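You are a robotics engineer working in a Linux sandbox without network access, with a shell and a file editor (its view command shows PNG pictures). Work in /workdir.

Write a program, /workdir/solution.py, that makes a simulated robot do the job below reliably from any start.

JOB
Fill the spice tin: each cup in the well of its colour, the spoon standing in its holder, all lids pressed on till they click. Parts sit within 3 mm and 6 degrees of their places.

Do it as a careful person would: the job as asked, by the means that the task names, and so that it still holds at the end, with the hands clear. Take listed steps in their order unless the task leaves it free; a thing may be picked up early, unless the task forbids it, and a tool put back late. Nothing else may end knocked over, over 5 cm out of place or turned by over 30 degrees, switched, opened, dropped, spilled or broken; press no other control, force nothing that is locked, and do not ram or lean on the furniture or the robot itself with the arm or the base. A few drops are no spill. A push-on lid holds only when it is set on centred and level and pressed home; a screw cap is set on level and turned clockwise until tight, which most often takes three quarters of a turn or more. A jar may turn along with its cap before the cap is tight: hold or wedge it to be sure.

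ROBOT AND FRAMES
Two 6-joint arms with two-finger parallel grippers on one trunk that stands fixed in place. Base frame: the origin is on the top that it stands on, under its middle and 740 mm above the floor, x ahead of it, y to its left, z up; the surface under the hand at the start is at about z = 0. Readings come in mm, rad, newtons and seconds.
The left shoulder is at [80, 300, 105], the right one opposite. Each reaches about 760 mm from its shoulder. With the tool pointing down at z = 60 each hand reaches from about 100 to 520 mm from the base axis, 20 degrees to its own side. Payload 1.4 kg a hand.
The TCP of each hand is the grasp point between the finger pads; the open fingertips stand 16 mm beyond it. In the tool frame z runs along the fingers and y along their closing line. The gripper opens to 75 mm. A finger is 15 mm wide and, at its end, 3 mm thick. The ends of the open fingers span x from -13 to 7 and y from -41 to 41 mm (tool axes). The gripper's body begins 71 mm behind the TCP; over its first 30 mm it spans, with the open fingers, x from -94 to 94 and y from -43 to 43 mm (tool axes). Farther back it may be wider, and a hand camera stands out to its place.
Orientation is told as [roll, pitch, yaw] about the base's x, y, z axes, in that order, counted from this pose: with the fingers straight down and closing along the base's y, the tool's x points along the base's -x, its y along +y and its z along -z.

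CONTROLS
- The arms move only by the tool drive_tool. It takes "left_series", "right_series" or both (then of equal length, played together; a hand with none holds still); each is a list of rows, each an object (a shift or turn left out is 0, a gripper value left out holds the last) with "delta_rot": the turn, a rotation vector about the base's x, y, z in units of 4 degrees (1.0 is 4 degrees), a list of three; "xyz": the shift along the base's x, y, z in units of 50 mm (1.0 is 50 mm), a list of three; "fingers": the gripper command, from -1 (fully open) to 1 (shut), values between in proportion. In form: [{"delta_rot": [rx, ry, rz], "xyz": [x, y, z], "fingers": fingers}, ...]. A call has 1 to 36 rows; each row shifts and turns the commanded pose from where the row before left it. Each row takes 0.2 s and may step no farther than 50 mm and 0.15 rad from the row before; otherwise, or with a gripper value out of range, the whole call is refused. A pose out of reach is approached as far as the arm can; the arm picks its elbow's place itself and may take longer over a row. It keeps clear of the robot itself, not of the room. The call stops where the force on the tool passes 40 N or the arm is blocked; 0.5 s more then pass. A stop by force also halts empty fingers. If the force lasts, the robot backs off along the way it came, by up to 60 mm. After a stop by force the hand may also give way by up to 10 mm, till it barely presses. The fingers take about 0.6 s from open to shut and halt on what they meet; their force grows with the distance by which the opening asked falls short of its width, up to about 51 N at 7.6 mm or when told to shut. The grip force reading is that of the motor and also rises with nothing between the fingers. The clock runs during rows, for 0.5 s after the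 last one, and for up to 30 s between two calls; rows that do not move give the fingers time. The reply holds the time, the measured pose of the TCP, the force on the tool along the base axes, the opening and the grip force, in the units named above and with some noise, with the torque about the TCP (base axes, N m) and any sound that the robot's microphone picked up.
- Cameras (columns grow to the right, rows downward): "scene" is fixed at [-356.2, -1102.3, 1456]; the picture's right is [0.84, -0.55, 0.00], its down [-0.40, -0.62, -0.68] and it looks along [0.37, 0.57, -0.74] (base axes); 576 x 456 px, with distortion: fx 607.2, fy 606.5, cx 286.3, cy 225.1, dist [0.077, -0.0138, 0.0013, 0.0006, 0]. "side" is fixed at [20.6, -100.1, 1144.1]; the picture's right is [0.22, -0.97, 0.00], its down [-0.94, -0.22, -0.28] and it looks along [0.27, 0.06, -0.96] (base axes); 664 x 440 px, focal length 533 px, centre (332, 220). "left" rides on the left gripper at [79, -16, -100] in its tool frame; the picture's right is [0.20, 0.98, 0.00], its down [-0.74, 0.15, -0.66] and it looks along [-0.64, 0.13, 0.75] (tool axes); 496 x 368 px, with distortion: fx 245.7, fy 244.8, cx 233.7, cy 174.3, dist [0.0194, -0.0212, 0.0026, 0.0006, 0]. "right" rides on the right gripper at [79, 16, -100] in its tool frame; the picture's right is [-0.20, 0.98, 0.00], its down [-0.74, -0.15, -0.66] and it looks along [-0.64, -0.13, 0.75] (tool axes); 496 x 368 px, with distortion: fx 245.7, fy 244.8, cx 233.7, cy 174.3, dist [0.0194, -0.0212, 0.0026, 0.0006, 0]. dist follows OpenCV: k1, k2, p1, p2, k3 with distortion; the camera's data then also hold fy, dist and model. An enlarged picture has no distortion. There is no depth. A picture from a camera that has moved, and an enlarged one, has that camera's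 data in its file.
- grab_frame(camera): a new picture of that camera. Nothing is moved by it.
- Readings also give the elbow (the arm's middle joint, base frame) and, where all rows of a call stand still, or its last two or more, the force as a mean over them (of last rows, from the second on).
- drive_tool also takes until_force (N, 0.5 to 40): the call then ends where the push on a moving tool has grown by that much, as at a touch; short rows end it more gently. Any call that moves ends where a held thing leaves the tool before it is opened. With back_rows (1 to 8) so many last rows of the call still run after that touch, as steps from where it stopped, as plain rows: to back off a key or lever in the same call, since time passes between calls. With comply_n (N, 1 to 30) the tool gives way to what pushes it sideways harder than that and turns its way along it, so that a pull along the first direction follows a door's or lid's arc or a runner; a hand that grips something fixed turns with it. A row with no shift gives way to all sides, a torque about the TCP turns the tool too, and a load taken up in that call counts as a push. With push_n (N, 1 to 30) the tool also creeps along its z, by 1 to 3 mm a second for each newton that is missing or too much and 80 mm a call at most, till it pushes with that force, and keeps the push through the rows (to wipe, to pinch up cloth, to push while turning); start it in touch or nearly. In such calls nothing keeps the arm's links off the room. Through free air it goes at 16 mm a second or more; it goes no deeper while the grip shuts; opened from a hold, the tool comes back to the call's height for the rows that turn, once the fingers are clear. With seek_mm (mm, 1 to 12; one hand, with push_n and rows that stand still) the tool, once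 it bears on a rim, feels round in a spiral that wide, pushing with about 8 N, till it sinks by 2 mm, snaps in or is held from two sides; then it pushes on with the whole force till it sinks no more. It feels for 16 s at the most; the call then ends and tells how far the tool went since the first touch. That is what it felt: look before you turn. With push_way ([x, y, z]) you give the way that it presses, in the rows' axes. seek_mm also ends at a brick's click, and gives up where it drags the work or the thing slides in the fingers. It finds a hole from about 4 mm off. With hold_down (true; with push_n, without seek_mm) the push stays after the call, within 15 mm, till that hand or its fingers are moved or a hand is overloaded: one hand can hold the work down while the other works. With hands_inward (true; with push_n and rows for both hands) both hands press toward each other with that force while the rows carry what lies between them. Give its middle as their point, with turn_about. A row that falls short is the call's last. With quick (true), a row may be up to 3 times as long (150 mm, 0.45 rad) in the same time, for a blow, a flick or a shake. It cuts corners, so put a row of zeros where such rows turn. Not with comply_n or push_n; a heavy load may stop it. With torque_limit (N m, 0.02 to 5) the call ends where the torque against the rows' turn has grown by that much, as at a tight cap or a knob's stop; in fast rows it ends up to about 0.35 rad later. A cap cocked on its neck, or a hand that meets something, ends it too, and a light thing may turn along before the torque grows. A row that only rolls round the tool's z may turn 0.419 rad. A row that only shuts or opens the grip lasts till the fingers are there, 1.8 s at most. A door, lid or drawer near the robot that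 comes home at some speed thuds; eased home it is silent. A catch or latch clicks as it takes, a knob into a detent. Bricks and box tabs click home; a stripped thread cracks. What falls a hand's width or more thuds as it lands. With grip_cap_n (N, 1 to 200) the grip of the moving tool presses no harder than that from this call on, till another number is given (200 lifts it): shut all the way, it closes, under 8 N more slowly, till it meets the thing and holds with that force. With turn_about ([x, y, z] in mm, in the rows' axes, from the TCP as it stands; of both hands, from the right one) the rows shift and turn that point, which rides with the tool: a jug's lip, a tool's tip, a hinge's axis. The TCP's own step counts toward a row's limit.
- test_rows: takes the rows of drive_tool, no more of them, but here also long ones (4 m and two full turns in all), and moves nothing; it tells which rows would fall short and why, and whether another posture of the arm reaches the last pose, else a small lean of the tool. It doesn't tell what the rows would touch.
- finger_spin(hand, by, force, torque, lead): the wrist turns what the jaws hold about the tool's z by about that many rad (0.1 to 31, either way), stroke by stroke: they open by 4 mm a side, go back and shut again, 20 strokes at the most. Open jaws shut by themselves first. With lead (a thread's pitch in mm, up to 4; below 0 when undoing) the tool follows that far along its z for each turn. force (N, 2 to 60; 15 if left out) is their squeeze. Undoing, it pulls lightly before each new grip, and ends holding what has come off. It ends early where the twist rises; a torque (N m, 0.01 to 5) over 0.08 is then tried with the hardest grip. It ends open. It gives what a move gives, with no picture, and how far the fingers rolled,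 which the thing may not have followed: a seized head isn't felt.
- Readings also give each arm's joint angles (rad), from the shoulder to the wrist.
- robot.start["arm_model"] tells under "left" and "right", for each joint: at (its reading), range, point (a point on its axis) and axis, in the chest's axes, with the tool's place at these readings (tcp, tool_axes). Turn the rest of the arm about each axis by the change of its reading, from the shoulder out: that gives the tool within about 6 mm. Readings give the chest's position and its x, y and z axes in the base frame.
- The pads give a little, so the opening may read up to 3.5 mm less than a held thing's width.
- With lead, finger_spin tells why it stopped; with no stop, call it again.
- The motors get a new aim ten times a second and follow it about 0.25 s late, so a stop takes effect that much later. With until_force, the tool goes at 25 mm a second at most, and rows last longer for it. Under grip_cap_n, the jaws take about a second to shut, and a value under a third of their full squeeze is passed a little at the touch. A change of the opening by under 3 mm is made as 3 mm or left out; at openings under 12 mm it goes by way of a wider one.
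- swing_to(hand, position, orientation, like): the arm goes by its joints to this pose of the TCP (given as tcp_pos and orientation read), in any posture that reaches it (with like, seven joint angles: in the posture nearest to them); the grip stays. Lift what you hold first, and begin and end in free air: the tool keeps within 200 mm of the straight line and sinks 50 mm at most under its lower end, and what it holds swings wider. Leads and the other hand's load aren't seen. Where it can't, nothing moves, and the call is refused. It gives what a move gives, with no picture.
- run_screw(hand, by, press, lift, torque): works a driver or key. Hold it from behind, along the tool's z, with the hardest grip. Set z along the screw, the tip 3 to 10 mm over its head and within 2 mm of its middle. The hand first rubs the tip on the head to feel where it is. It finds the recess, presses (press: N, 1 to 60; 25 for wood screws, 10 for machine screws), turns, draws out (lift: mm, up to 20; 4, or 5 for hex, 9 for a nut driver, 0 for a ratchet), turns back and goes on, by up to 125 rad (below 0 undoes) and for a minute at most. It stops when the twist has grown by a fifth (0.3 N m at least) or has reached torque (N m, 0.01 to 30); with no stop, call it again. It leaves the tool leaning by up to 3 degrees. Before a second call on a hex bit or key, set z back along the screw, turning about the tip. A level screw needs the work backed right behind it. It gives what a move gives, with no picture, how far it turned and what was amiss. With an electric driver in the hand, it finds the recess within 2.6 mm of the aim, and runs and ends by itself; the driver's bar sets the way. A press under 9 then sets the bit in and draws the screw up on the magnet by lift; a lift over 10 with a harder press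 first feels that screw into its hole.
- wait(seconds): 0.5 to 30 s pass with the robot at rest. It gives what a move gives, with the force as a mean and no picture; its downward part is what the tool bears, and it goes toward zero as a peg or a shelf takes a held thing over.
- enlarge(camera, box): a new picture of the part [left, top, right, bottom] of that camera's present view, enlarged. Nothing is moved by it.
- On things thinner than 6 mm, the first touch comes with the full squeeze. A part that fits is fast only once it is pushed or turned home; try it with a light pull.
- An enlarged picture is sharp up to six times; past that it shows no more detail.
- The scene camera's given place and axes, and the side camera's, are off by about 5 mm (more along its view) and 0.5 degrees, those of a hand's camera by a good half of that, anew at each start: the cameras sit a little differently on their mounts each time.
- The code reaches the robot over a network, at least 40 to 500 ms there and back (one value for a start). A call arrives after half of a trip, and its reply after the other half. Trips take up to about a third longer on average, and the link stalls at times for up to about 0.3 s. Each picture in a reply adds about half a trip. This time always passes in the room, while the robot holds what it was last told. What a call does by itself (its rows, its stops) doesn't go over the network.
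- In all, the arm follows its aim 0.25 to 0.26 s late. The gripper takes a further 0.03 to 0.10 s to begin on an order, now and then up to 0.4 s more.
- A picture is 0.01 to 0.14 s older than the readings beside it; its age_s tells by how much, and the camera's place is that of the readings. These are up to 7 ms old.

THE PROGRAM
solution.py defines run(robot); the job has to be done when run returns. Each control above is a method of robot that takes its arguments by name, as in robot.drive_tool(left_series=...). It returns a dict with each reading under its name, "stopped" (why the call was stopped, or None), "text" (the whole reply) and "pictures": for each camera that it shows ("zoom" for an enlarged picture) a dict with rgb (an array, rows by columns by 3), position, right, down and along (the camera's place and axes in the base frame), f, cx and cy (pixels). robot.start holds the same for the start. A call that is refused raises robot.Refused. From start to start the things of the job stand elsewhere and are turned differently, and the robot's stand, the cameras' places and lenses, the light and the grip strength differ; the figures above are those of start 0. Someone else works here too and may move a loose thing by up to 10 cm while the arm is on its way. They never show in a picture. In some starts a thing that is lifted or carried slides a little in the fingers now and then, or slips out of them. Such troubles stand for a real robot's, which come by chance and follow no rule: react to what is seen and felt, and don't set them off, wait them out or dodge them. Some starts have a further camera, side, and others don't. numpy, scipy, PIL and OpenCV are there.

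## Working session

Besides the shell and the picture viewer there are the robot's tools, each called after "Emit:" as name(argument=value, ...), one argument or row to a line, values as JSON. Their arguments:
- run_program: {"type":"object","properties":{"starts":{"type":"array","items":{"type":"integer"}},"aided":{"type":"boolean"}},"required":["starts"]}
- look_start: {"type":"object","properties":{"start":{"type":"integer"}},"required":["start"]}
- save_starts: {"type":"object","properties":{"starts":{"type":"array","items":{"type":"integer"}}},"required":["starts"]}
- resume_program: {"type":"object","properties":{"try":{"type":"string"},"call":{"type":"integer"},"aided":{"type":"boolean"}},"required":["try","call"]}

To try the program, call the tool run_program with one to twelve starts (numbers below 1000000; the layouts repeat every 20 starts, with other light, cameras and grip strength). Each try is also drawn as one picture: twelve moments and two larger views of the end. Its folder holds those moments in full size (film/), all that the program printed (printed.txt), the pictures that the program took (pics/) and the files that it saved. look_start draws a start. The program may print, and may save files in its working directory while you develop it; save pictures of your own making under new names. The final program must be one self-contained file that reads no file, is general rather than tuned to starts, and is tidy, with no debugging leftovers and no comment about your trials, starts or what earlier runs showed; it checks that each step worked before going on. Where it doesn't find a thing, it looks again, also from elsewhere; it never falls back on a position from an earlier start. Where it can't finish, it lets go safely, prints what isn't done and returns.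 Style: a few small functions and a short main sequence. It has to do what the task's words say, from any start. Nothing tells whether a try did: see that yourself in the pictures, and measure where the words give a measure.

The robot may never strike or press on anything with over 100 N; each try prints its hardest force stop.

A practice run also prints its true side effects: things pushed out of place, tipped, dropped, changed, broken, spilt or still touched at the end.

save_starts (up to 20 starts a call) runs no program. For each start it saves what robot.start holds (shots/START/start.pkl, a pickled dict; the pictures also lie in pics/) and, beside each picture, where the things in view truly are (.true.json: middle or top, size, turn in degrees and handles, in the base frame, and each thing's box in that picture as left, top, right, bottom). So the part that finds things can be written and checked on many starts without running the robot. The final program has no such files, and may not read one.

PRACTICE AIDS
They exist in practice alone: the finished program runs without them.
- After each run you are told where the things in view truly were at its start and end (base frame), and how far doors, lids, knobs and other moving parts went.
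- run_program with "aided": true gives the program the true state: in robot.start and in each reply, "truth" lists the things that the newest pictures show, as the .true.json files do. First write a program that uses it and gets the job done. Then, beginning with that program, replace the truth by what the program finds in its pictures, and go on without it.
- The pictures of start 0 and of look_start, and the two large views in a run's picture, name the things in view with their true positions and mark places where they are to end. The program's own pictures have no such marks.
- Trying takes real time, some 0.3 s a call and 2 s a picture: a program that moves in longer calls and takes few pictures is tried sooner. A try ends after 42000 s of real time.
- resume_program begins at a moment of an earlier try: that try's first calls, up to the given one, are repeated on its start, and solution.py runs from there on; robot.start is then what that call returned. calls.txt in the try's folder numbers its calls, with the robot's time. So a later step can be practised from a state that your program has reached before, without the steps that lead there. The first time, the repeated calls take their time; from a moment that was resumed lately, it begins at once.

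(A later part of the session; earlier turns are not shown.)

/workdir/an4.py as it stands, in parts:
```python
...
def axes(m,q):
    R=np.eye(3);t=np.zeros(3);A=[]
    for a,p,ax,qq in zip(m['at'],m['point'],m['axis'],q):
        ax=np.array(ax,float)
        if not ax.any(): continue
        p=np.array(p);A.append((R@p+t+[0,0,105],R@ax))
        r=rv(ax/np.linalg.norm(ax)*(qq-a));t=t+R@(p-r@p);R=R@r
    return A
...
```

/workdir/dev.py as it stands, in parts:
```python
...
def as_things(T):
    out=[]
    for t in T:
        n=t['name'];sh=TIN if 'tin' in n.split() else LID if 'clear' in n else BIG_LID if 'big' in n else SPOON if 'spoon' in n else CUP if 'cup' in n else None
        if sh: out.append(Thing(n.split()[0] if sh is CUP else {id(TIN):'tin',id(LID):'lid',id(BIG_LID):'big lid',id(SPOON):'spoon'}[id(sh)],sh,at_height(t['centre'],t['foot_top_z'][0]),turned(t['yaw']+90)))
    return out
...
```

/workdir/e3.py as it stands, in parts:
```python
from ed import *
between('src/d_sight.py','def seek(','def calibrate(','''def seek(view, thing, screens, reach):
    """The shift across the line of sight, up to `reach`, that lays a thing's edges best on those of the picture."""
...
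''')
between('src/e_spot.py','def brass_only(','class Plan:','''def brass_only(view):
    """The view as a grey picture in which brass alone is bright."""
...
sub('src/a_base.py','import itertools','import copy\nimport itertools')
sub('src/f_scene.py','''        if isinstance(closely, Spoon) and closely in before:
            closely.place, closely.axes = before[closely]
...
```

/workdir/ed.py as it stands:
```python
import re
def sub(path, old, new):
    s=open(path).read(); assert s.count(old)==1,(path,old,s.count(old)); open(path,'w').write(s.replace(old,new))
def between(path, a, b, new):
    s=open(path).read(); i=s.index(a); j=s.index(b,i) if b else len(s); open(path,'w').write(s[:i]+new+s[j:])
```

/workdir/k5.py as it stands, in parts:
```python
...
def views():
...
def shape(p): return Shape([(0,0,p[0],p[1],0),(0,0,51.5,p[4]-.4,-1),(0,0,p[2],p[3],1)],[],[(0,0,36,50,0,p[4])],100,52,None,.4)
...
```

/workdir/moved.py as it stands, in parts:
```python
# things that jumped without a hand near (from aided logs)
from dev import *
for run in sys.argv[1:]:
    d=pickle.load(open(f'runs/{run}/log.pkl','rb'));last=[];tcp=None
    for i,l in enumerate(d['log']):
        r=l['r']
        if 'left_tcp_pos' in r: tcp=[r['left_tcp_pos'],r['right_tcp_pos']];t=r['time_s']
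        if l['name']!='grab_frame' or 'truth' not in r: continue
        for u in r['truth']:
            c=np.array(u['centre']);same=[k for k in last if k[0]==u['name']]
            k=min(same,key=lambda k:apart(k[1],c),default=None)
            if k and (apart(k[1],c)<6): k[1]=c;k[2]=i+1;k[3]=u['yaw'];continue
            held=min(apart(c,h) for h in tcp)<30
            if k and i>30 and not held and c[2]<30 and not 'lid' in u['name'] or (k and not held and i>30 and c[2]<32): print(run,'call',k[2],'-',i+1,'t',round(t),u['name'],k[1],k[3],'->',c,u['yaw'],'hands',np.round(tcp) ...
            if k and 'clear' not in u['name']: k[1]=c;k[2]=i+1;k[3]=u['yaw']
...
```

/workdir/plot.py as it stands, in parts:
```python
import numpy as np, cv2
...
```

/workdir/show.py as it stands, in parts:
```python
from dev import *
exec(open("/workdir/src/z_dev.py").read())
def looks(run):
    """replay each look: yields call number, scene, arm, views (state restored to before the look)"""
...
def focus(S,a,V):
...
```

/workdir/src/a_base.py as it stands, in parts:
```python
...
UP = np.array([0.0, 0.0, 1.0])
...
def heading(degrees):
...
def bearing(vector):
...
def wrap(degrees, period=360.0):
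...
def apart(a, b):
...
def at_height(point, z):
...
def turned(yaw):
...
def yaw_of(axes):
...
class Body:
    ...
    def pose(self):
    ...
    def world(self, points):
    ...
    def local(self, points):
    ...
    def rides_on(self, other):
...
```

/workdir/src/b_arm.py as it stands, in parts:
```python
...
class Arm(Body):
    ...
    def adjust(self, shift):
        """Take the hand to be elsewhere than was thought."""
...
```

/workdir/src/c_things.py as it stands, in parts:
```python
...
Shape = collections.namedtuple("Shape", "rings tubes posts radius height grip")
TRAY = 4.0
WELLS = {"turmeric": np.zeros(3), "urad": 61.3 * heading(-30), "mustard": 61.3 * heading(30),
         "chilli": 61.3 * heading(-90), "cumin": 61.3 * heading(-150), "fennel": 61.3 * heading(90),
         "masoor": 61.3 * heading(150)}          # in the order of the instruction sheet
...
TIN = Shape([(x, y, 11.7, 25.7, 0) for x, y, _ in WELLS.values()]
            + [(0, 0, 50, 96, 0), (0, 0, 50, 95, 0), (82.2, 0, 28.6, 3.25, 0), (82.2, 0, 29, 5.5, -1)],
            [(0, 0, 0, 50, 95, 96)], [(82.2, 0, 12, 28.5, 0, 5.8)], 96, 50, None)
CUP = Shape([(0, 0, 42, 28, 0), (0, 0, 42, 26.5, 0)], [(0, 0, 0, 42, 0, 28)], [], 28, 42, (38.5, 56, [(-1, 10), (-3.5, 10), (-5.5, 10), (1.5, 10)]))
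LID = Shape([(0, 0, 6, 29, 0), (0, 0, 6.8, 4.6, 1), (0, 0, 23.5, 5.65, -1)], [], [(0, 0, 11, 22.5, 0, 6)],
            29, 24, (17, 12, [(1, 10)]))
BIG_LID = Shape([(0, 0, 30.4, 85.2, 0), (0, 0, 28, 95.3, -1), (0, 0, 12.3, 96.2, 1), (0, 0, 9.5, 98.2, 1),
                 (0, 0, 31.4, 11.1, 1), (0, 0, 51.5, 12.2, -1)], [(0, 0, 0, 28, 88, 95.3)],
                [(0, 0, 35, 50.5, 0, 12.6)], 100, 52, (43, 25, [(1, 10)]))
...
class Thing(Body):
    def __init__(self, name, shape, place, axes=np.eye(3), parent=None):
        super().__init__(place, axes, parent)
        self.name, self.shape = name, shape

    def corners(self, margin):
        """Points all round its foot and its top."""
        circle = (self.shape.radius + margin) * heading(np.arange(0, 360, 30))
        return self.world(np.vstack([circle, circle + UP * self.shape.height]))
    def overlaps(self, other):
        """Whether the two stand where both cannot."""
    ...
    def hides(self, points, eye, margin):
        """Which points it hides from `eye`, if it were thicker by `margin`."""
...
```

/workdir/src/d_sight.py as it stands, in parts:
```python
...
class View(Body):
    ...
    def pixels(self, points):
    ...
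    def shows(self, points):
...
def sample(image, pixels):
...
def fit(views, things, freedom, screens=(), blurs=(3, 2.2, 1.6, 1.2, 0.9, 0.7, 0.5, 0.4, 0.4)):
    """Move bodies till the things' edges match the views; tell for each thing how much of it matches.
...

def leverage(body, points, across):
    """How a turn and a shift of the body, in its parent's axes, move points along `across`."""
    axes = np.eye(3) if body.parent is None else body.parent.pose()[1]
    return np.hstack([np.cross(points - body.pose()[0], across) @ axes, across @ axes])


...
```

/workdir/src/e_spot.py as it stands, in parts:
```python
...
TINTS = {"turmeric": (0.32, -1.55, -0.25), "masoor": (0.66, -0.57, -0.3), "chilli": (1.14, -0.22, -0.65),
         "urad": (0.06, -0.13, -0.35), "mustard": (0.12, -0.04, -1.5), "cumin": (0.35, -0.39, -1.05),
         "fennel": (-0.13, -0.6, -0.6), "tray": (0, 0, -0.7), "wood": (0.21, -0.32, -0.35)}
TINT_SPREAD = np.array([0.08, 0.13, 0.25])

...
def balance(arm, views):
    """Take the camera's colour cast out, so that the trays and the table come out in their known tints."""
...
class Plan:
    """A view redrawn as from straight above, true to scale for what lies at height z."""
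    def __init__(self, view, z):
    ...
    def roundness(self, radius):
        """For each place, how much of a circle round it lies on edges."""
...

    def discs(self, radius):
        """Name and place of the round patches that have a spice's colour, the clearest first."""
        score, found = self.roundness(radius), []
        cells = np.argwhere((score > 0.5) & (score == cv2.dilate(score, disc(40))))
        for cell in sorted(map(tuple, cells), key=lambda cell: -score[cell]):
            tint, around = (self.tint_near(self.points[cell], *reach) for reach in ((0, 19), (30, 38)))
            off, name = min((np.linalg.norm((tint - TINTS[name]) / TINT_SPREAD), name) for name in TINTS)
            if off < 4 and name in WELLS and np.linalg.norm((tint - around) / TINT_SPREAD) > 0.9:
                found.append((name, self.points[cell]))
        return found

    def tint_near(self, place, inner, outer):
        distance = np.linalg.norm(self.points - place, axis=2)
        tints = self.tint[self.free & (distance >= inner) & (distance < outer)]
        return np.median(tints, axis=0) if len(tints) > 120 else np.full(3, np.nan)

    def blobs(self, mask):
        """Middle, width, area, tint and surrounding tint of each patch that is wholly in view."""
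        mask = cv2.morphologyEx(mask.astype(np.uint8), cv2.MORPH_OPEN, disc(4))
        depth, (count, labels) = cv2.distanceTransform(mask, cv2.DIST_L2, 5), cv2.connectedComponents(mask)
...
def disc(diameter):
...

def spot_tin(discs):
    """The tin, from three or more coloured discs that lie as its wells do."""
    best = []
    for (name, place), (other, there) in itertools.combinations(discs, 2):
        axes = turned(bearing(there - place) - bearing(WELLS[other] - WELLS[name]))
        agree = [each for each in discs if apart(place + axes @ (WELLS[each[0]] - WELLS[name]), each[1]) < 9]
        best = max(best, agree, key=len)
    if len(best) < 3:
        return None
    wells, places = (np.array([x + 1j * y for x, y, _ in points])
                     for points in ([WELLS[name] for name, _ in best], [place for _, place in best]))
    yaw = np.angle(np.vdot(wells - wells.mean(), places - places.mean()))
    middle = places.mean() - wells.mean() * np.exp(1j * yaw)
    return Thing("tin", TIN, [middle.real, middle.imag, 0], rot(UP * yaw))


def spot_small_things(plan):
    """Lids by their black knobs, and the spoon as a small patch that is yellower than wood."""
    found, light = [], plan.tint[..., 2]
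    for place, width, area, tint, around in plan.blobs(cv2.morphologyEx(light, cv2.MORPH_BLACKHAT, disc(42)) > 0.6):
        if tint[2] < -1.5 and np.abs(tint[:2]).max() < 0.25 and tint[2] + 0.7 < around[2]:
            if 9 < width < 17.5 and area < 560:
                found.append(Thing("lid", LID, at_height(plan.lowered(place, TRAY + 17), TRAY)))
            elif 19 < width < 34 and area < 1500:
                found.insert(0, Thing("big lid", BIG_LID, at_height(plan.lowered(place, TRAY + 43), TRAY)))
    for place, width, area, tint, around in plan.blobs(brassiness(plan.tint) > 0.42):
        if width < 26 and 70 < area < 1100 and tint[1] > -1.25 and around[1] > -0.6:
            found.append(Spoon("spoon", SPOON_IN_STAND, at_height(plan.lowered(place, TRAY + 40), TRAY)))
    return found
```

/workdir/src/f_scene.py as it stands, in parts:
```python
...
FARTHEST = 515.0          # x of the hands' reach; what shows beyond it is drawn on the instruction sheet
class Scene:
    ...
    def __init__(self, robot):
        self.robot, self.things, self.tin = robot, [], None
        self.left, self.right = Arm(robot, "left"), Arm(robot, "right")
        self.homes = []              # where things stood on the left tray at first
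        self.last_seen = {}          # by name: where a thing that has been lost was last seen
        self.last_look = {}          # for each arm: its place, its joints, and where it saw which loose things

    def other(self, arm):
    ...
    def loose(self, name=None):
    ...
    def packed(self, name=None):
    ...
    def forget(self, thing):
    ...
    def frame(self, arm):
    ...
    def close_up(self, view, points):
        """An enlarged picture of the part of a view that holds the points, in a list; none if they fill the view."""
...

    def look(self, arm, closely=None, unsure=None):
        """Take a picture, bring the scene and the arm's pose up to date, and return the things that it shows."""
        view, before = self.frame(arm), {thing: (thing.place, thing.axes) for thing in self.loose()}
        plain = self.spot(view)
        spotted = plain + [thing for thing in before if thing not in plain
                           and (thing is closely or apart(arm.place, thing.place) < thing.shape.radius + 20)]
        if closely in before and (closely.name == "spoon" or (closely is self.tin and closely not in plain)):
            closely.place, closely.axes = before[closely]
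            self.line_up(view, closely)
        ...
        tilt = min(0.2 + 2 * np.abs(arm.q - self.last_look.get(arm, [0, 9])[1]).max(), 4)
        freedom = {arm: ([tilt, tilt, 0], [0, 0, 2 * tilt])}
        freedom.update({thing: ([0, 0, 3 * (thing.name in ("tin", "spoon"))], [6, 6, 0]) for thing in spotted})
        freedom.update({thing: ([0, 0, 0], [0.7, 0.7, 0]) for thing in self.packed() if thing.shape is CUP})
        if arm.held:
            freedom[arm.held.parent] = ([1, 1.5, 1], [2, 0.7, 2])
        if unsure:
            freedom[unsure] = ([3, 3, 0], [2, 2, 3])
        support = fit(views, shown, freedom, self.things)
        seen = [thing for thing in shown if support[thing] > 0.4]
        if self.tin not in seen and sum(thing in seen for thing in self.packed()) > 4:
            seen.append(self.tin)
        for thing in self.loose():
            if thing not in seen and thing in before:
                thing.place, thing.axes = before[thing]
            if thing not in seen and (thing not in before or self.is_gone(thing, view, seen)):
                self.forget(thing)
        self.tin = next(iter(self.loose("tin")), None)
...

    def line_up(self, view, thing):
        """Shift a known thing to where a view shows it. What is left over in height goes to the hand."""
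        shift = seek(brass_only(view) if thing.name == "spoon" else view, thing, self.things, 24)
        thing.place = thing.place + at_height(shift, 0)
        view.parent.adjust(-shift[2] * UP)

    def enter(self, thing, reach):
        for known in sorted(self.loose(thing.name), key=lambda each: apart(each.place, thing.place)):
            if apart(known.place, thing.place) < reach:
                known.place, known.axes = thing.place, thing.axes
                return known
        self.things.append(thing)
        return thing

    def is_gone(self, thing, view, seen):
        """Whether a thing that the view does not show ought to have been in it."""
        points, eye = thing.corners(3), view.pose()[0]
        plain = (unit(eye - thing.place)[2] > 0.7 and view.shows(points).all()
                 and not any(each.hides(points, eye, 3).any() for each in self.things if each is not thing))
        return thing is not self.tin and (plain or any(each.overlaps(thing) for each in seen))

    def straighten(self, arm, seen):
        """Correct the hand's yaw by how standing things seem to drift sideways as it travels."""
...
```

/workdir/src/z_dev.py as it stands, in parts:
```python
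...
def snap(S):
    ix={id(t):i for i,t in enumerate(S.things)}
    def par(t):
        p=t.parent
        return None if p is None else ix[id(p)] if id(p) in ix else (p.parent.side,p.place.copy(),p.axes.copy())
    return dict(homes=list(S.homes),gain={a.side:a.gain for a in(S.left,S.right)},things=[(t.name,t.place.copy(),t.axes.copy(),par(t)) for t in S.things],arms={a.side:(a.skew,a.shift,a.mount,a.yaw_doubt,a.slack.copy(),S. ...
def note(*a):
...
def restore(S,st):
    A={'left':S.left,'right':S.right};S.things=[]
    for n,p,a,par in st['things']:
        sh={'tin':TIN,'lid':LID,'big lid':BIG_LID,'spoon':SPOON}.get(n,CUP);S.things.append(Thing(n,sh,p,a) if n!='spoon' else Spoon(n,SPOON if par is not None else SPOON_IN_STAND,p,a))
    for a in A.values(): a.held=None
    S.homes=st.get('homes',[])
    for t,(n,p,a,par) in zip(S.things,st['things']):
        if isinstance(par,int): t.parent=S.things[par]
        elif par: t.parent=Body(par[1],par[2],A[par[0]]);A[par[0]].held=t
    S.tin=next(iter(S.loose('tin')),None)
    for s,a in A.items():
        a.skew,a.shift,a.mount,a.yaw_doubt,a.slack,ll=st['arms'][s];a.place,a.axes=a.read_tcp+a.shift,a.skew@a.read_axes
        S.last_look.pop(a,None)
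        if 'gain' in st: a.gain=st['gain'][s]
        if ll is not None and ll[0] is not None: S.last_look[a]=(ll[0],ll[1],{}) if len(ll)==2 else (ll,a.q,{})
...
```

View /workdir/pics/m.jpg

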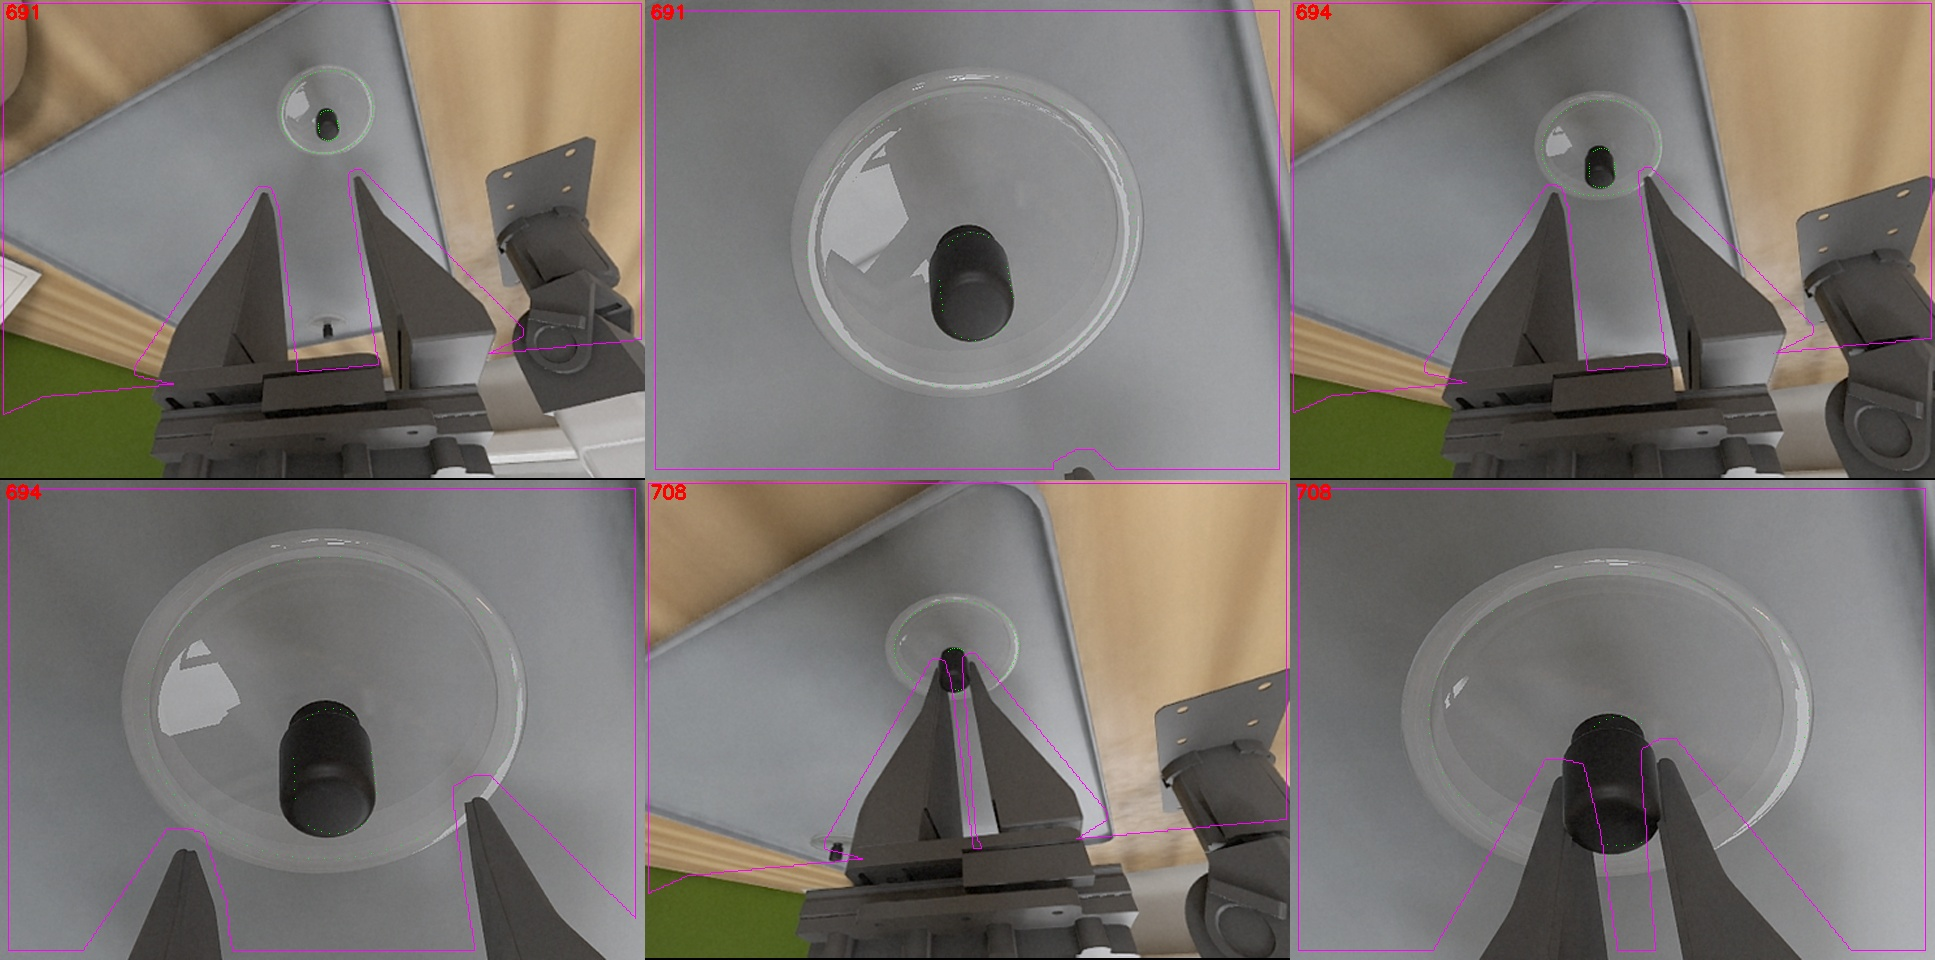

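```bash
cd /workdir && cat > t19.py <<'E'
# edge strength in (r,z) round well fitted loose lids, for near / far / side sectors
from show import *
import dev
F=dev.fit;cur={}
def spy(*a,**k):
    s=F(*a,**k);cur['s']=s;return s
dev.fit=spy
R=np.arange(22,31,.2);Z=np.arange(-1,9,.4);acc=np.zeros((3,len(Z),len(R)));cnt=0;sup=[]
for run in sys.argv[1:]:
    for n,make in looks(run):
        S,a,V=make();t=focus(S,a,V)
        if t is None or t.shape is not LID or t.parent is not None: continue
        S.look(a,t);s=cur['s'].get(t,0);sup.append((run[4:],n,round(s,2),round(a.shift[2],1)))
        if s<.75: continue
        v=V[1];eye=t.local(v.pose()[0]);b=bearing(eye);cnt+=1
        g=cv2.GaussianBlur(v.lab,None,.8);G=np.sqrt((cv2.Sobel(g,-1,1,0)**2+cv2.Sobel(g,-1,0,1)**2).sum(2))/4;G=G**2/(G**2+9)
        for k,an in enumerate((np.arange(-50,51,4),np.r_[np.arange(60,121,4),-np.arange(60,121,4)],np.arange(130,231,4))):
            for i,z in enumerate(Z):
                P=t.world(R[:,None,None]*heading(an+b)+UP*z);px=v.pixels(P);w=sample(v.free,px);acc[k,i]+=(sample(G,px)*w).sum(1)/np.maximum(w.sum(1),5)
print(sup)
im=np.hstack([np.pad(x[::-1]/cnt,((0,0),(0,1))) for x in acc]);im=cv2.applyColorMap(cv2.resize((im/im.max()*255).astype(np.uint8),None,fx=10,fy=20,interpolation=cv2.INTER_NEAREST),cv2.COLORMAP_JET)
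for k in range(3):
    for r in range(22,31): cv2.putText(im,str(r),(int(k*460+(r-22)*50),495),0,.45,(255,255,255),1)
for z in range(0,9,2): cv2.putText(im,str(z),(0,int(495-(z+1)*50)),0,.45,(255,255,255),1)
cv2.imwrite('pics/m.jpg',im);print(cnt,acc.max()/cnt)
E
python t19.py 018_start1 024_start7
```

```text
[('start1', 335, np.float64(0.71), np.float64(2.9)), ('start1', 339, np.float64(0.72), np.float64(2.8)), ('start1', 388, np.float64(0.7), np.float64(4.3)), ('start1', 392, np.float64(0.7), np.float64(4.1)), ('start1', 439, np.float64(0.71), np.float64(4.2)), ('start1', 476, np.float64(0.71), np.float64(2.3)), ('start1', 514, np.float64(0.7), np.float64(1.8)), ('start1', 518, np.float64(0.7), np.float64(1.7)), ('start1', 536, np.float64(0.76), np.float64(0.9)), ('start1', 568, np.float64(0.7), np.float64(2.0)), ('start1', 586, np.float64(0.76), np.float64(1.1)), ('start1', 590, np.float64(0.77), np.float64(1.0)), ('start1', 624, np.float64(0.71), np.float64(2.9)), ('start1', 628, np.float64(0.7), np.float64(2.8)), ('start1', 646, np.float64(0.78), np.float64(0.9)), ('start1', 650, np.float64(0.77), np.float64(0.9)), ('start7', 501, np.float64(0.77), np.float64(1.1)), ('start7', 504, np.float64(0.74), np.float64(0.4)), ('start7', 536, np.float64(0.78), np.float64(1.1)), ('start7', 539, np.float64(0.75), np.float64(1.0)), ('start7', 580, np.float64(0.77), np.float64(1.5)), ('start7', 583, np.float64(0.75), np.float64(1.3)), ('start7', 587, np.float64(0.74), np.float64(1.4)), ('start7', 629, np.float64(0.72), np.float64(-3.1)), ('start7', 632, np.float64(0.74), np.float64(-5.1)), ('start7', 664, np.float64(0.69), np.float64(4.0)), ('start7', 667, np.float64(0.68), np.float64(4.1)), ('start7', 671, np.float64(0.67), np.float64(4.1)), ('start7', 675, np.float64(0.67), np.float64(4.1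)), ('start7', 691, np.float64(0.71), np.float64(5.6)), ('start7', 694, np.float64(0.54), np.float64(3.6)), ('start7', 748, np.float64(0.68), np.float64(5.0)), ('start7', 751, np.float64(0.68), np.float64(4.8)), ('start7', 767, np.float64(0.72), np.float64(6.2)), ('start7', 770, np.float64(0.55), np.float64(4.1)), ('start7', 786, np.float64(0.52), np.float64(3.9)), ('start7', 789, np.float64(0.55), np.float64(1.3)), ('start7', 820, np.float64(0.61), np.float64(-0.0)), ('start7', 823, np.float64(0.64), np.float64(-2.7)), ('start7', 827, np.float64(0.64), np.float64(-3.1)), ('start7', 831, np.float64(0.65), np.float64(-3.5)), ('start7', 863, np.float64(0.59), np.float64(3.5)), ('start7', 866, np.float64(0.53), np.float64(0.6)), ('start7', 870, np.float64(0.58), np.float64(-0.1)), ('start7', 874, np.float64(0.58), np.float64(-0.6)), ('start7', 905, np.float64(0.68), np.float64(3.5)), ('start7', 908, np.float64(0.7), np.float64(3.5)), ('start7', 924, np.float64(0.65), np.float64(-2.2)), ('start7', 927, np.float64(0.59), np.float64(-2.8)), ('start7', 931, np.float64(0.59), np.float64(-3.0)), ('start7', 935, np.float64(0.61), np.float64(-3.1)), ('start7', 939, np.float64(0.59), np.float64(-3.1)), ('start7', 943, np.float64(0.69), np.float64(-3.4))]
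8 0.7003312334418297
```

View /workdir/pics/m.jpg

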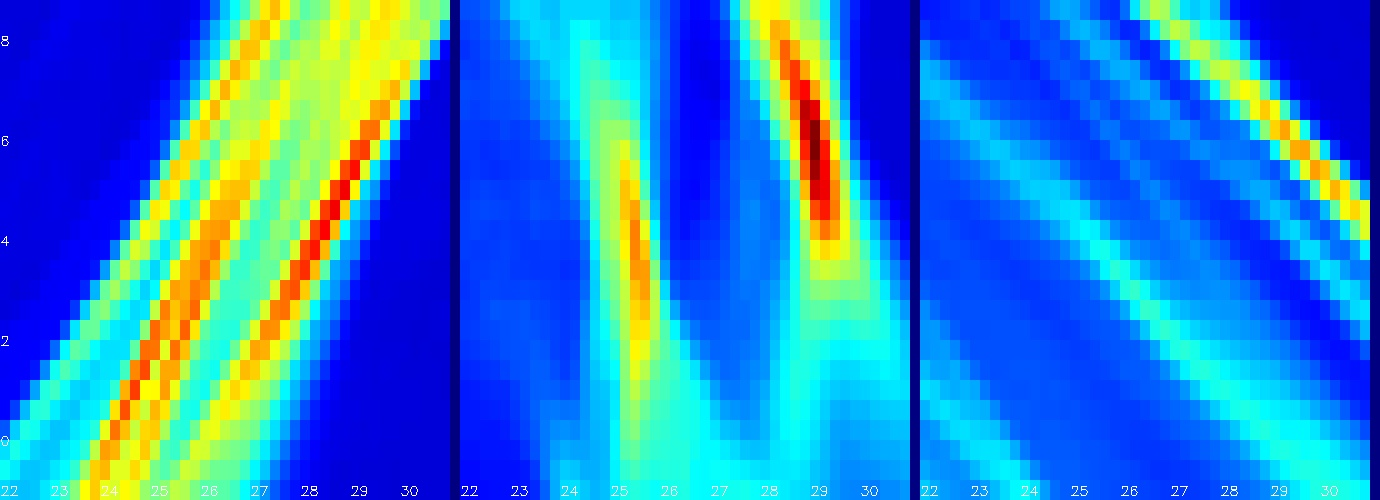

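```bash
cd /workdir && cat > t20.py <<'E'
# convergence of the look at loose things from wrong heights
from show import *
import dev
F=dev.fit;cur={}
def spy(*a,**k):
    s=F(*a,**k);cur['s']=s;return s
dev.fit=spy
kind={'lid':LID,'cup':CUP,'big':BIG_LID}[sys.argv[1]];bad=tot=0
for run in sys.argv[2:]:
    for n,make in looks(run):
        S,a,V=make();t=focus(S,a,V)
        if t is None or t.shape is not kind or t.parent is not None: continue
        out=[]
        for dz in(-9,0,9):
            S,a,V=make();t=focus(S,a,V);a.adjust(UP*dz);S.last_look.pop(a,None)
            S.look(a,t);out.append((round(float(a.shift[2]),1),round(float(cur['s'].get(t,0)),2)))
        tot+=1
        if np.ptp([o[0] for o in out])>2.5: bad+=1;print(run[4:],n,round(a.place[2]),out)
print(bad,'of',tot)
E
python t20.py lid 018_start1 024_start7 | tail -12; python - <<'E'
from ed import *
sub('src/c_things.py','LID = Shape([(0, 0, 6, 29, 0), (0, 0, 6.8,','LID = Shape([(0, 0, 6, 29, 0), (0, 0, 3.6, 25.3, 0), (0, 0, 6.8,')
E
echo; python t20.py lid 018_start1 024_start7; echo; python t20.py cup 018_start1 024_start7 | tail
```

```text
start7 823 37 [(-6.0, 0.81), (-5.6, 0.78), (1.5, 0.63)]
start7 827 37 [(-6.2, 0.79), (-5.7, 0.73), (1.6, 0.65)]
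start7 831 41 [(-6.2, 0.79), (-5.4, 0.73), (1.4, 0.65)]
start7 863 100 [(-6.6, 0.8), (-5.8, 0.75), (4.4, 0.57)]
start7 866 37 [(-4.4, 0.81), (-3.9, 0.75), (2.7, 0.62)]
start7 870 36 [(-4.9, 0.8), (-4.3, 0.75), (1.4, 0.62)]
start7 874 37 [(-5.2, 0.8), (-4.9, 0.78), (1.6, 0.62)]
start7 927 37 [(-6.7, 0.8), (-4.5, 0.63), (-0.9, 0.6)]
start7 931 38 [(-6.4, 0.79), (-6.2, 0.77), (-0.1, 0.6)]
start7 935 39 [(-7.0, 0.74), (-4.7, 0.65), (-0.0, 0.62)]
start7 939 39 [(-7.5, 0.75), (-2.6, 0.6), (-0.5, 0.6)]
21 of 53

start7 691 100 [(-5.5, 0.69), (-2.5, 0.65), (-0.1, 0.63)]
start7 694 45 [(-6.5, 0.7), (-4.9, 0.62), (-2.5, 0.6)]
start7 767 102 [(-5.0, 0.68), (-0.7, 0.65), (0.9, 0.65)]
start7 770 42 [(-6.4, 0.71), (-4.6, 0.62), (-2.3, 0.6)]
start7 786 92 [(-6.5, 0.71), (-6.4, 0.71), (-3.2, 0.58)]
start7 789 34 [(-6.4, 0.74), (-6.1, 0.73), (-1.9, 0.56)]
start7 823 33 [(-5.8, 0.75), (-5.4, 0.68), (-2.6, 0.61)]
start7 827 32 [(-6.1, 0.72), (-5.2, 0.66), (-3.5, 0.61)]
start7 866 33 [(-4.3, 0.75), (-3.7, 0.67), (-1.3, 0.59)]
start7 874 33 [(-5.0, 0.74), (-4.8, 0.73), (-2.4, 0.61)]
start7 927 36 [(-6.5, 0.68), (-5.6, 0.69), (-2.1, 0.53)]
start7 931 35 [(-6.6, 0.69), (-5.9, 0.69), (-3.2, 0.58)]
start7 935 38 [(-7.0, 0.69), (-4.0, 0.61), (-0.6, 0.57)]
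start7 939 39 [(-7.5, 0.67), (-3.3, 0.56), (-0.6, 0.57)]
14 of 53

start1 114 77 [(0.8, 0.73), (-0.1, 0.85), (3.7, 0.61)]
start1 178 68 [(-1.0, 0.74), (0.3, 0.73), (2.2, 0.72)]
start7 184 70 [(-7.6, 0.87), (-7.6, 0.87), (-2.1, 0.46)]
3 of 52
```

```bash
cd /workdir && python - <<'E'
from ed import *
sub('src/d_sight.py','''def leverage(body, points, across):''','''def fit_in_depth(views, things, freedom, screens, near):
    """Fit from three distances to the thing `near`, since its rings can be taken for each other; the best fit stays."""
    arm, results = views[0].parent, []
    start, eye = {body: (body.place, body.axes) for body in freedom}, views[0].pose()[0]
    for stretch in (0, -0.06, 0.06):
        if near is arm.held:
            near.parent.place = near.parent.place + stretch * (near.parent.place - views[0].place)
        else:
            arm.place = arm.place + UP * stretch * (eye - near.place)[2]
            for body in freedom:
                if body.parent is None and body is not arm:
                    body.place = body.place + at_height(stretch * (body.place - eye), 0)
        results.append((fit(views, things, freedom, screens), {body: (body.place, body.axes) for body in freedom}))
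        put(start)
    support, poses = max(results, key=lambda result: result[0][near] + np.mean(list(result[0].values())))
    put(poses)
    return support


def put(poses):
    for body, pose in poses.items():
        body.place, body.axes = pose


def leverage(body, points, across):''')
sub('src/f_scene.py','''        support = fit(views, shown, freedom, self.things)
''','''        if closely in shown and (closely is arm.held or closely in before):
            support = fit_in_depth(views, shown, freedom, self.things, closely)
        else:
            support = fit(views, shown, freedom, self.things)
''')
E
sed -i 's/^F=dev.fit;cur={}/F=dev.fit_in_depth;cur={"s":{}}/; s/^dev.fit=spy/dev.fit_in_depth=spy/' t20.py
cat > t21.py <<'E'
# held thing against the tin: estimate minus truth
from show import *
import dev
kind={'lid':LID,'cup':CUP,'big':BIG_LID}[sys.argv[1]];E=[]
if sys.argv[2][0]=='1': dev.fit_in_depth=lambda v,t,f,s,n:dev.fit(v,t,f,s)
if sys.argv[2][1]=='0': del LID.rings[1]
for run in sys.argv[3:]:
    d=pickle.load(open(f'runs/{run}/log.pkl','rb'));first=d.get('first',0)
    for n,make in looks(run):
        S,a,V=make()
        if not a.held or a.held.shape is not kind or len(V)<2 or not S.tin or apart(a.place,S.tin.place)>90 or (run=='024_start7' and n>700): continue
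        seen=S.look(a,a.held);T=as_things(d['log'][n-1-first]['r']['truth']);tin=[t for t in T if t.shape is TIN][0]
        L=[t for t in T if t.shape is kind and apart(t.place,a.place)<40]
        if not L or S.tin not in seen: print('miss',n);continue
        u=max(L,key=lambda t:t.place[2]);e=S.tin.local(a.held.pose()[0])-tin.local(u.place)
        if u.place[2]<(62 if kind is not CUP else 30): E.append(np.r_[(e@S.tin.axes.T)@turned(yaw_of(a.axes))])
E=np.array(E);print(sys.argv[1:3],len(E),'mean',E.mean(0),'sd',E.std(0),'max',np.abs(E).max(0))
E
(python t20.py lid 018_start1 024_start7; for v in 10 11; do python t21.py lid $v 018_start1 024_start7; done) > /tmp/a.txt & (for v in 30 31; do python t21.py lid $v 018_start1 024_start7; done; for v in 11 31; do python t21.py cup $v 018_start1 024_start7; done) > /tmp/b.txt; wait; cat /tmp/a.txt /tmp/b.txt
```

```text
start7 767 102 [(-5.0, 0.68), (-5.5, 0.69), (0.9, 0.65)]
start7 935 36 [(-7.0, 0.69), (-6.8, 0.7), (-2.9, 0.59)]
start7 939 38 [(-7.5, 0.67), (-6.9, 0.66), (-0.8, 0.57)]
3 of 53
['lid', '10'] 38 mean [-0.05  0.33  1.73] sd [0.58 0.51 0.8 ] max [1.14 1.34 3.49]
['lid', '11'] 38 mean [0.07 0.31 1.66] sd [0.57 0.5  0.89] max [1.09 1.29 3.62]
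['lid', '30'] 38 mean [-0.15  0.35  1.83] sd [0.6  0.51 0.82] max [1.81 1.34 3.49]
['lid', '31'] 38 mean [-0.01  0.33  1.74] sd [0.67 0.5  0.94] max [2.   1.29 3.62]
miss 303
['cup', '11'] 40 mean [-0.23  0.06  0.43] sd [0.71 0.54 0.55] max [1.46 1.46 1.91]
miss 303
['cup', '31'] 40 mean [-0.48  0.08  0.57] sd [1.39 0.54 0.85] max [6.47 1.46 3.73]
```

```bash
cd /workdir && python - <<'E'
from ed import *
between('src/d_sight.py','def fit_in_depth','def put(','''def fit_in_depth(views, things, freedom, screens, near):
    """Fit from three heights of the hand, since the rings of the thing `near` can be taken for each other."""
    arm, eye, results = views[0].parent, views[0].pose()[0], []
    start = {body: (body.place, body.axes) for body in freedom}
    for stretch in (0, -0.07, 0.07):
        put(start)
        arm.place = arm.place + UP * stretch * (eye - near.place)[2]
        for thing in things:
            thing.place = thing.place + at_height(stretch * (thing.place - eye), 0) * (thing.parent is None)
        results.append((fit(views, things, freedom, screens), {body: (body.place, body.axes) for body in freedom}))
    support, poses = max(results, key=lambda result: result[0][near] + np.mean(list(result[0].values())))
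    put(poses)
    return support


''')
sub('src/f_scene.py','if closely in shown and (closely is arm.held or closely in before):','if closely in before:')
E
cat > t22.py <<'E'
# single fit against best of three, at loose things
from show import *
import dev
F=dev.fit_in_depth;cur={};D=collections.defaultdict(list)
for run in sys.argv[1:]:
    for n,make in looks(run):
        S,a,V=make();t=focus(S,a,V)
        if t is None or t.parent is not None or a.held: continue
        out=[]
        for f in(lambda v,t,f,s,n:dev.fit(v,t,f,s),F):
            def spy(*a): cur['s']=f(*a);return cur['s']
            dev.fit_in_depth=spy;S,a,V=make();t=focus(S,a,V);cur['s']={};S.look(a,t);out.append((round(float(a.shift[2]),1),round(float(cur['s'].get(t,0)),2)))
        k='cup' if t.shape is CUP else t.name;D[k].append(out[1][1])
        if abs(out[0][0]-out[1][0])>1.5 and not(run=='024_start7' and n>700): print(run[4:],n,t.name,round(a.place[2]),out)
print({k:(len(v),np.percentile(v,[0,10,50]).tolist()) for k,v in D.items()})
E
python t22.py 018_start1 024_start7 > /tmp/a.txt & python t22.py 024_start13 024_start0 023_start17 023_start1 019_start1 > /tmp/b.txt; wait; cat /tmp/a.txt /tmp/b.txt
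```

```text
start1 178 chilli 65 [(1.0, 0.73), (-1.1, 0.74)]
start1 388 lid 45 [(3.6, 0.65), (1.9, 0.65)]
start7 691 lid 93 [(-3.8, 0.66), (-6.4, 0.69)]
start7 694 lid 42 [(3.0, 0.46), (-5.5, 0.65)]
{'cup': (52, [0.68, 0.71, 0.775]), 'lid': (53, [0.56, 0.59, 0.65]), 'big lid': (5, [0.83, 0.83, 0.83]), 'spoon': (3, [0.75, 0.752, 0.76]), 'tin': (1, [0.8, 0.8, 0.8])}
start13 47 lid 108 [(4.8, 0.47), (-4.5, 0.52)]
start13 259 urad 64 [(-0.3, 0.23), (-3.0, 0.78)]
start13 265 urad 123 [(1.6, 0.48), (-0.9, 0.48)]
start13 268 urad 74 [(-0.3, 0.39), (3.2, 0.79)]
start13 274 urad 123 [(2.3, 0.47), (-1.2, 0.51)]
start13 277 urad 73 [(-0.5, 0.19), (4.4, 0.77)]
start17 44 spoon 147 [(9.3, 0.77), (7.7, 0.77)]
start1 44 spoon 142 [(1.2, 0.77), (-0.4, 0.76)]
{'spoon': (11, [0.76, 0.77, 0.78]), 'lid': (4, [0.28, 0.331, 0.485]), 'tin': (4, [0.74, 0.749, 0.77]), 'cup': (24, [0.17, 0.531, 0.7])}
```

```bash
cd /workdir
python - <<'E'
from ed import *
# things
sub('src/c_things.py','''        self.name, self.shape = name, shape
''','''        self.name, self.shape = name, shape
        self.light = light       # of a cup: its brightness in the view that gave it its name
        self.proof = 0.0         # how much of it has matched, summed over all views
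        self.seated = False      # whether it has been seen to sit right in the tin
''')
sub('src/c_things.py','def __init__(self, name, shape, place, axes=np.eye(3), parent=None):','def __init__(self, name, shape, place, axes=np.eye(3), parent=None, light=0.0):')
# spotting
sub('src/e_spot.py','TINT_SPREAD = np.array([0.08, 0.13, 0.25])','TINT_SPREAD = np.array([0.06, 0.12, 0.35])')
between('src/e_spot.py','    def discs(self, radius):','    def tint_near','''    def discs(self, radius):
        """Name, place and brightness of the round patches that have a spice's colour, the clearest first."""
        score, found = self.roundness(radius), []
        cells = np.argwhere((score > 0.5) & (score == cv2.dilate(score, disc(40))))
        for cell in sorted(map(tuple, cells), key=lambda cell: -score[cell]):
            tint, around = (self.tint_near(self.points[cell], *reach) for reach in ((0, 19), (30, 38)))
            unshaded = tint - [0, 0, (around[2] + 0.8) / 2]
            off, name = min((np.linalg.norm((unshaded - TINTS[name]) / TINT_SPREAD), name) for name in TINTS)
            if off < 4 and name in WELLS and np.linalg.norm((tint - around) / TINT_SPREAD) > 0.9:
                found.append((name, self.points[cell], tint[2]))
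        return found

    def bare_table(self):
        """Places, 25 mm apart, with nothing but the table's wood all round them."""
        wood = (np.abs(cv2.medianBlur(self.tint, 5) - TINTS["wood"]) < [0.12, 0.2, 1]).all(2) & self.free
        places = self.points[cv2.erode(wood.astype(np.uint8), disc(90), borderValue=0) > 0]
        return {(x, y, 0.0) for x, y, _ in 25 * np.round(places[(np.abs(wrap(places, 25)) < 3)[:, :2].all(1)] / 25)}

''')
between('src/e_spot.py','def spot_tin(discs):','    yaw = np.angle','''def spot_tin(discs):
    """The tin, from three or more coloured discs that lie as its wells do."""
    best = []
    for (name, place, _), (other, there, _) in itertools.combinations(discs, 2):
        axes = turned(bearing(there - place) - bearing(WELLS[other] - WELLS[name]))
        agree = [each for each in discs if apart(place + axes @ (WELLS[each[0]] - WELLS[name]), each[1]) < 9]
        best = max(best, agree, key=len)
    if len(best) < 3:
        return None
    wells, places = (np.array([x + 1j * y for x, y, _ in points])
                     for points in ([WELLS[each[0]] for each in best], [each[1] for each in best]))
''')
sub('src/e_spot.py','''def spot_small_things(plan):''','''def spot_rim(plan, tin):
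    """The tin, by its rim alone, near where it was; it is taken not to have turned."""
    score = plan.roundness(95.5) * (np.linalg.norm(plan.points - tin.place, axis=2) < 140)
    place = plan.points.reshape(-1, 3)[score.argmax()]
    note("rim", score.max(), apart(place, tin.place))
    return Thing("tin", TIN, at_height(place, 0), tin.axes) if score.max() > 0.5 else None


def spot_small_things(plan):''')
E
cat > t23.py <<'E'
from show import *
import dev
R=[];dev.note=lambda *a:R.append(a[1:]);out=[];B=[]
for run in sys.argv[1:]:
    bare=set()
    for n,make in looks(run):
        S,a,V=make()
        if n<36: bare|=Plan(V[0],0).bare_table()
        if S.tin and n>36:
            S.look(a,focus(S,a,V));k=len(R);spot_rim(Plan(V[0],50),S.tin);R[-1]=(run[4:],n,len(S.packed()),a.held and a.held.name,round(apart(a.place,S.tin.place)),round(float(R[-1][0]),2),round(R[-1][1]))
    print(run,S.tin.place,'bare',len(bare),sorted((int(x),int(y)) for x,y,_ in bare if abs(y)<260 and x>150)[:40])
R=[r for r in R if len(r)>3]
print('far off',[r for r in R if r[5]>.42 and r[6]>6])
for lo,hi in((0,8),(8,15),(15,17)):
    X=[r[5] for r in R if r[4]<100 and lo<=r[2]<hi]
    if X: print(lo,hi,len(X),np.percentile(X,[0,10,50,90]))
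E
python t23.py 018_start1 > /tmp/a.txt & python t23.py 024_start7 024_start0 024_start6 > /tmp/b.txt; wait; cat /tmp/a.txt /tmp/b.txt | cut -c1-900
```

```text
Traceback (most recent call last):
  File "/workdir/t23.py", line 10, in <module>
    S.look(a,focus(S,a,V));k=len(R);spot_rim(Plan(V[0],50),S.tin);R[-1]=(run[4:],n,len(S.packed()),a.held and a.held.name,round(apart(a.place,S.tin.place)),round(float(R[-1][0]),2),round(R[-1][1]))
    ~~~~~~^^^^^^^^^^^^^^^^
  File "/workdir/src/f_scene.py", line 46, in look
    plain = self.spot(view)
  File "/workdir/src/f_scene.py", line 86, in spot
    for thing in [Thing(name, CUP, at_height(place, TRAY)) for name, place in cups] + spot_small_things(low):
                                                               ^^^^^^^^^^^
ValueError: too many values to unpack (expected 2)
Traceback (most recent call last):
  File "/workdir/t23.py", line 10, in <module>
    S.look(a,focus(S,a,V));k=len(R);spot_rim(Plan(V[0],50),S.tin);R[-1]=(run[4:],n,len(S.packed()),a.held and a.held.name,round(apart(a.place,S.tin.place)),round(float(R[-1][0]),2),round(R[-1][1]))
    ~~~~~~^^^^^^^^^^^^^^^^
  File "/workdir/src/f_scene.py", line 46, in look
    plain = self.spot(view)
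  File "/workdir/src/f_scene.py", line 86, in spot
    for thing in [Thing(name, CUP, at_height(place, TRAY)) for name, place in cups] + spot_small_things(low):
                                                               ^^^^^^^^^^^
ValueError: too many values to unpack (expected 2)
```

```bash
cd /workdir && python - <<'E'
from ed import *
between('src/f_scene.py','    def look(self, arm','    def line_up(','''    def look(self, arm, closely=None):
        """Take a picture, bring the scene and the arm's pose up to date, and return the things that it shows."""
        view, before = self.frame(arm), {thing: (thing.place, thing.axes) for thing in self.things}
        shown = self.spot(view)
        if closely in self.loose("spoon") or (closely is self.tin and closely not in shown):
            put({closely: before[closely]})
            self.line_up(view, closely)
        shown += [thing for thing in self.loose() if thing not in shown and (
            apart(arm.place, thing.place) < thing.shape.radius + 20 or (closely and closely.rides_on(thing)))]
        shown += self.packed() * (self.tin in shown) + [arm.held] * bool(arm.held)
        views = [view] + (self.close_up(view, closely.corners(8)) if closely in shown else [])
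        if closely in self.loose():
            support = fit_in_depth(views, shown, self.freedom(arm, shown), self.things, closely)
        else:
            support = fit(views, shown, self.freedom(arm, shown), self.things)
        seen = [thing for thing in shown if support[thing] > (0.4 if thing in before else 0.45)]
        if self.tin not in seen and sum(thing in seen for thing in self.packed()) > 4:
            seen.append(self.tin)
        put({thing: pose for thing, pose in before.items() if thing not in seen})
        for thing in self.loose():
            if thing in seen:
                thing.proof += support[thing]
            elif thing not in before or self.is_gone(thing, view, seen):
                self.forget(thing)
        self.tin = next(iter(self.loose("tin")), None)
        self.straighten(arm, [thing for thing in seen if thing.parent is None])
        return seen

    def freedom(self, arm, shown):
        """How unsure the turn and the place of the hand and of each shown thing are."""
        tilt = min(0.2 + 2 * np.abs(arm.q - self.last_look.get(arm, [0, 9])[1]).max(), 4)
        freedom = {arm: ([tilt, tilt, 0], [0, 0, 2 * tilt])}
        for thing in shown:
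            if thing is arm.held:
                freedom[thing.parent] = [1, 1.5, 1], [2, 0.7, 2]
            elif thing.parent is None:
                freedom[thing] = [0, 0, 3 * (thing.name in ("tin", "spoon"))], [6, 6, 0]
            elif not thing.seated:
                freedom[thing] = [3, 3, 0], [2, 2, 3]
            elif thing.shape is CUP:
                freedom[thing] = [0, 0, 0], [0.7, 0.7, 0]
        return freedom

    def spot(self, view):
        """The loose things that a view seems to show, put where it shows them; new ones join the scene."""
        low, high = Plan(view, 12), Plan(view, 46)
        cups, filled = high.discs(27.2), [thing.name for thing in self.packed()]
        tin = spot_tin([each for each in low.discs(25.7) if each[0] not in filled]
                       + [each for each in cups if each[0] in filled])
        tin = tin or (self.tin and spot_rim(Plan(view, 50), self.tin))
        spotted = [self.enter(tin, 1000)] if tin else []
        self.tin = next(iter(self.loose("tin")), None)
        cups = [Thing(name, CUP, at_height(place, TRAY), light=light) for name, place, light in cups]
        for thing in cups + spot_small_things(low):
            top = thing.world(UP * thing.shape.height)[None]
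            known = spotted + [each for each in self.things if each.parent or each is self.tin]
            if thing.place[0] < FARTHEST and not any(
                    each.overlaps(thing) or each.hides(top, low.eye, 3)[0] for each in known):
                spotted.append(self.enter(thing, 1000 if thing.name == "spoon" else 45))
        return spotted

''')
between('src/f_scene.py','    def enter(self','    def is_gone','''    def enter(self, thing, reach):
        """The known thing that a spotted one is, or else that one. A cup is named by its least shaded view."""
        for known in sorted(self.loose(), key=lambda each: apart(each.place, thing.place)):
            if apart(known.place, thing.place) < (reach if known.name == thing.name else 28 * (known.shape is thing.shape)):
                known.place, known.axes = at_height(thing.place, known.place[2]), thing.axes
                known.light, known.name = max((known.light, known.name), (thing.light, thing.name))
                return known
        self.things.append(thing)
        return thing

''')
sub('src/f_scene.py','''        self.homes = []              # where things stood on the left tray at first
''','''        self.spots = set()           # places on the table and the left tray where a thing can be stood
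''')
sub('src/z_dev.py','homes=list(S.homes)','spots=set(S.spots),more=[(t.light,t.proof,t.seated) for t in S.things]')
sub('src/z_dev.py','''    S.homes=st.get('homes',[])
''','''    S.spots=st.get('spots',set())
    for i,t in enumerate(S.things): t.light,t.proof,t.seated=st['more'][i] if 'more' in st else (0.,2.,isinstance(st['things'][i][3],int))
''')
E
python t23.py 018_start1 > /tmp/a.txt & python t23.py 024_start7 024_start0 024_start6 > /tmp/b.txt; wait; cat /tmp/a.txt /tmp/b.txt | cut -c1-900
```

```text
018_start1 [ 344.28 -201.18   -0.  ] bare 65 [(175, -225), (175, -200), (175, -175), (200, -250), (200, -225), (200, -200), (200, -175), (225, -250), (225, -225)]
far off [('start1', 730, 14, 'big lid', 1, 0.43, 33), ('start1', 767, 14, 'big lid', 3, 0.43, 31)]
0 8 38 [0.39 0.46 0.58 0.81]
8 15 43 [0.28 0.43 0.58 0.83]
024_start7 [336.03 -98.54  -0.  ] bare 57 [(175, -50), (175, -25), (175, 0), (400, -175), (425, -175), (450, -175)]
024_start0 [377.57 -86.9    0.  ] bare 80 [(175, -200), (175, -175), (175, -50), (175, -25), (175, 0), (200, -200), (200, -175), (200, -75), (200, -50), (200, -25), (200, 0), (225, -200), (225, -75), (225, -50), (250, -100), (375, -175), (400, -175), (425, -175), (450, -175)]
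024_start6 [ 370.14 -313.43    0.  ] bare 113 [(175, -225), (200, -250), (200, -225), (225, -250), (225, -225), (250, -250)]
far off []
0 8 72 [0.03 0.21 0.6  0.82]
8 15 32 [0.34 0.38 0.58 0.83]
```

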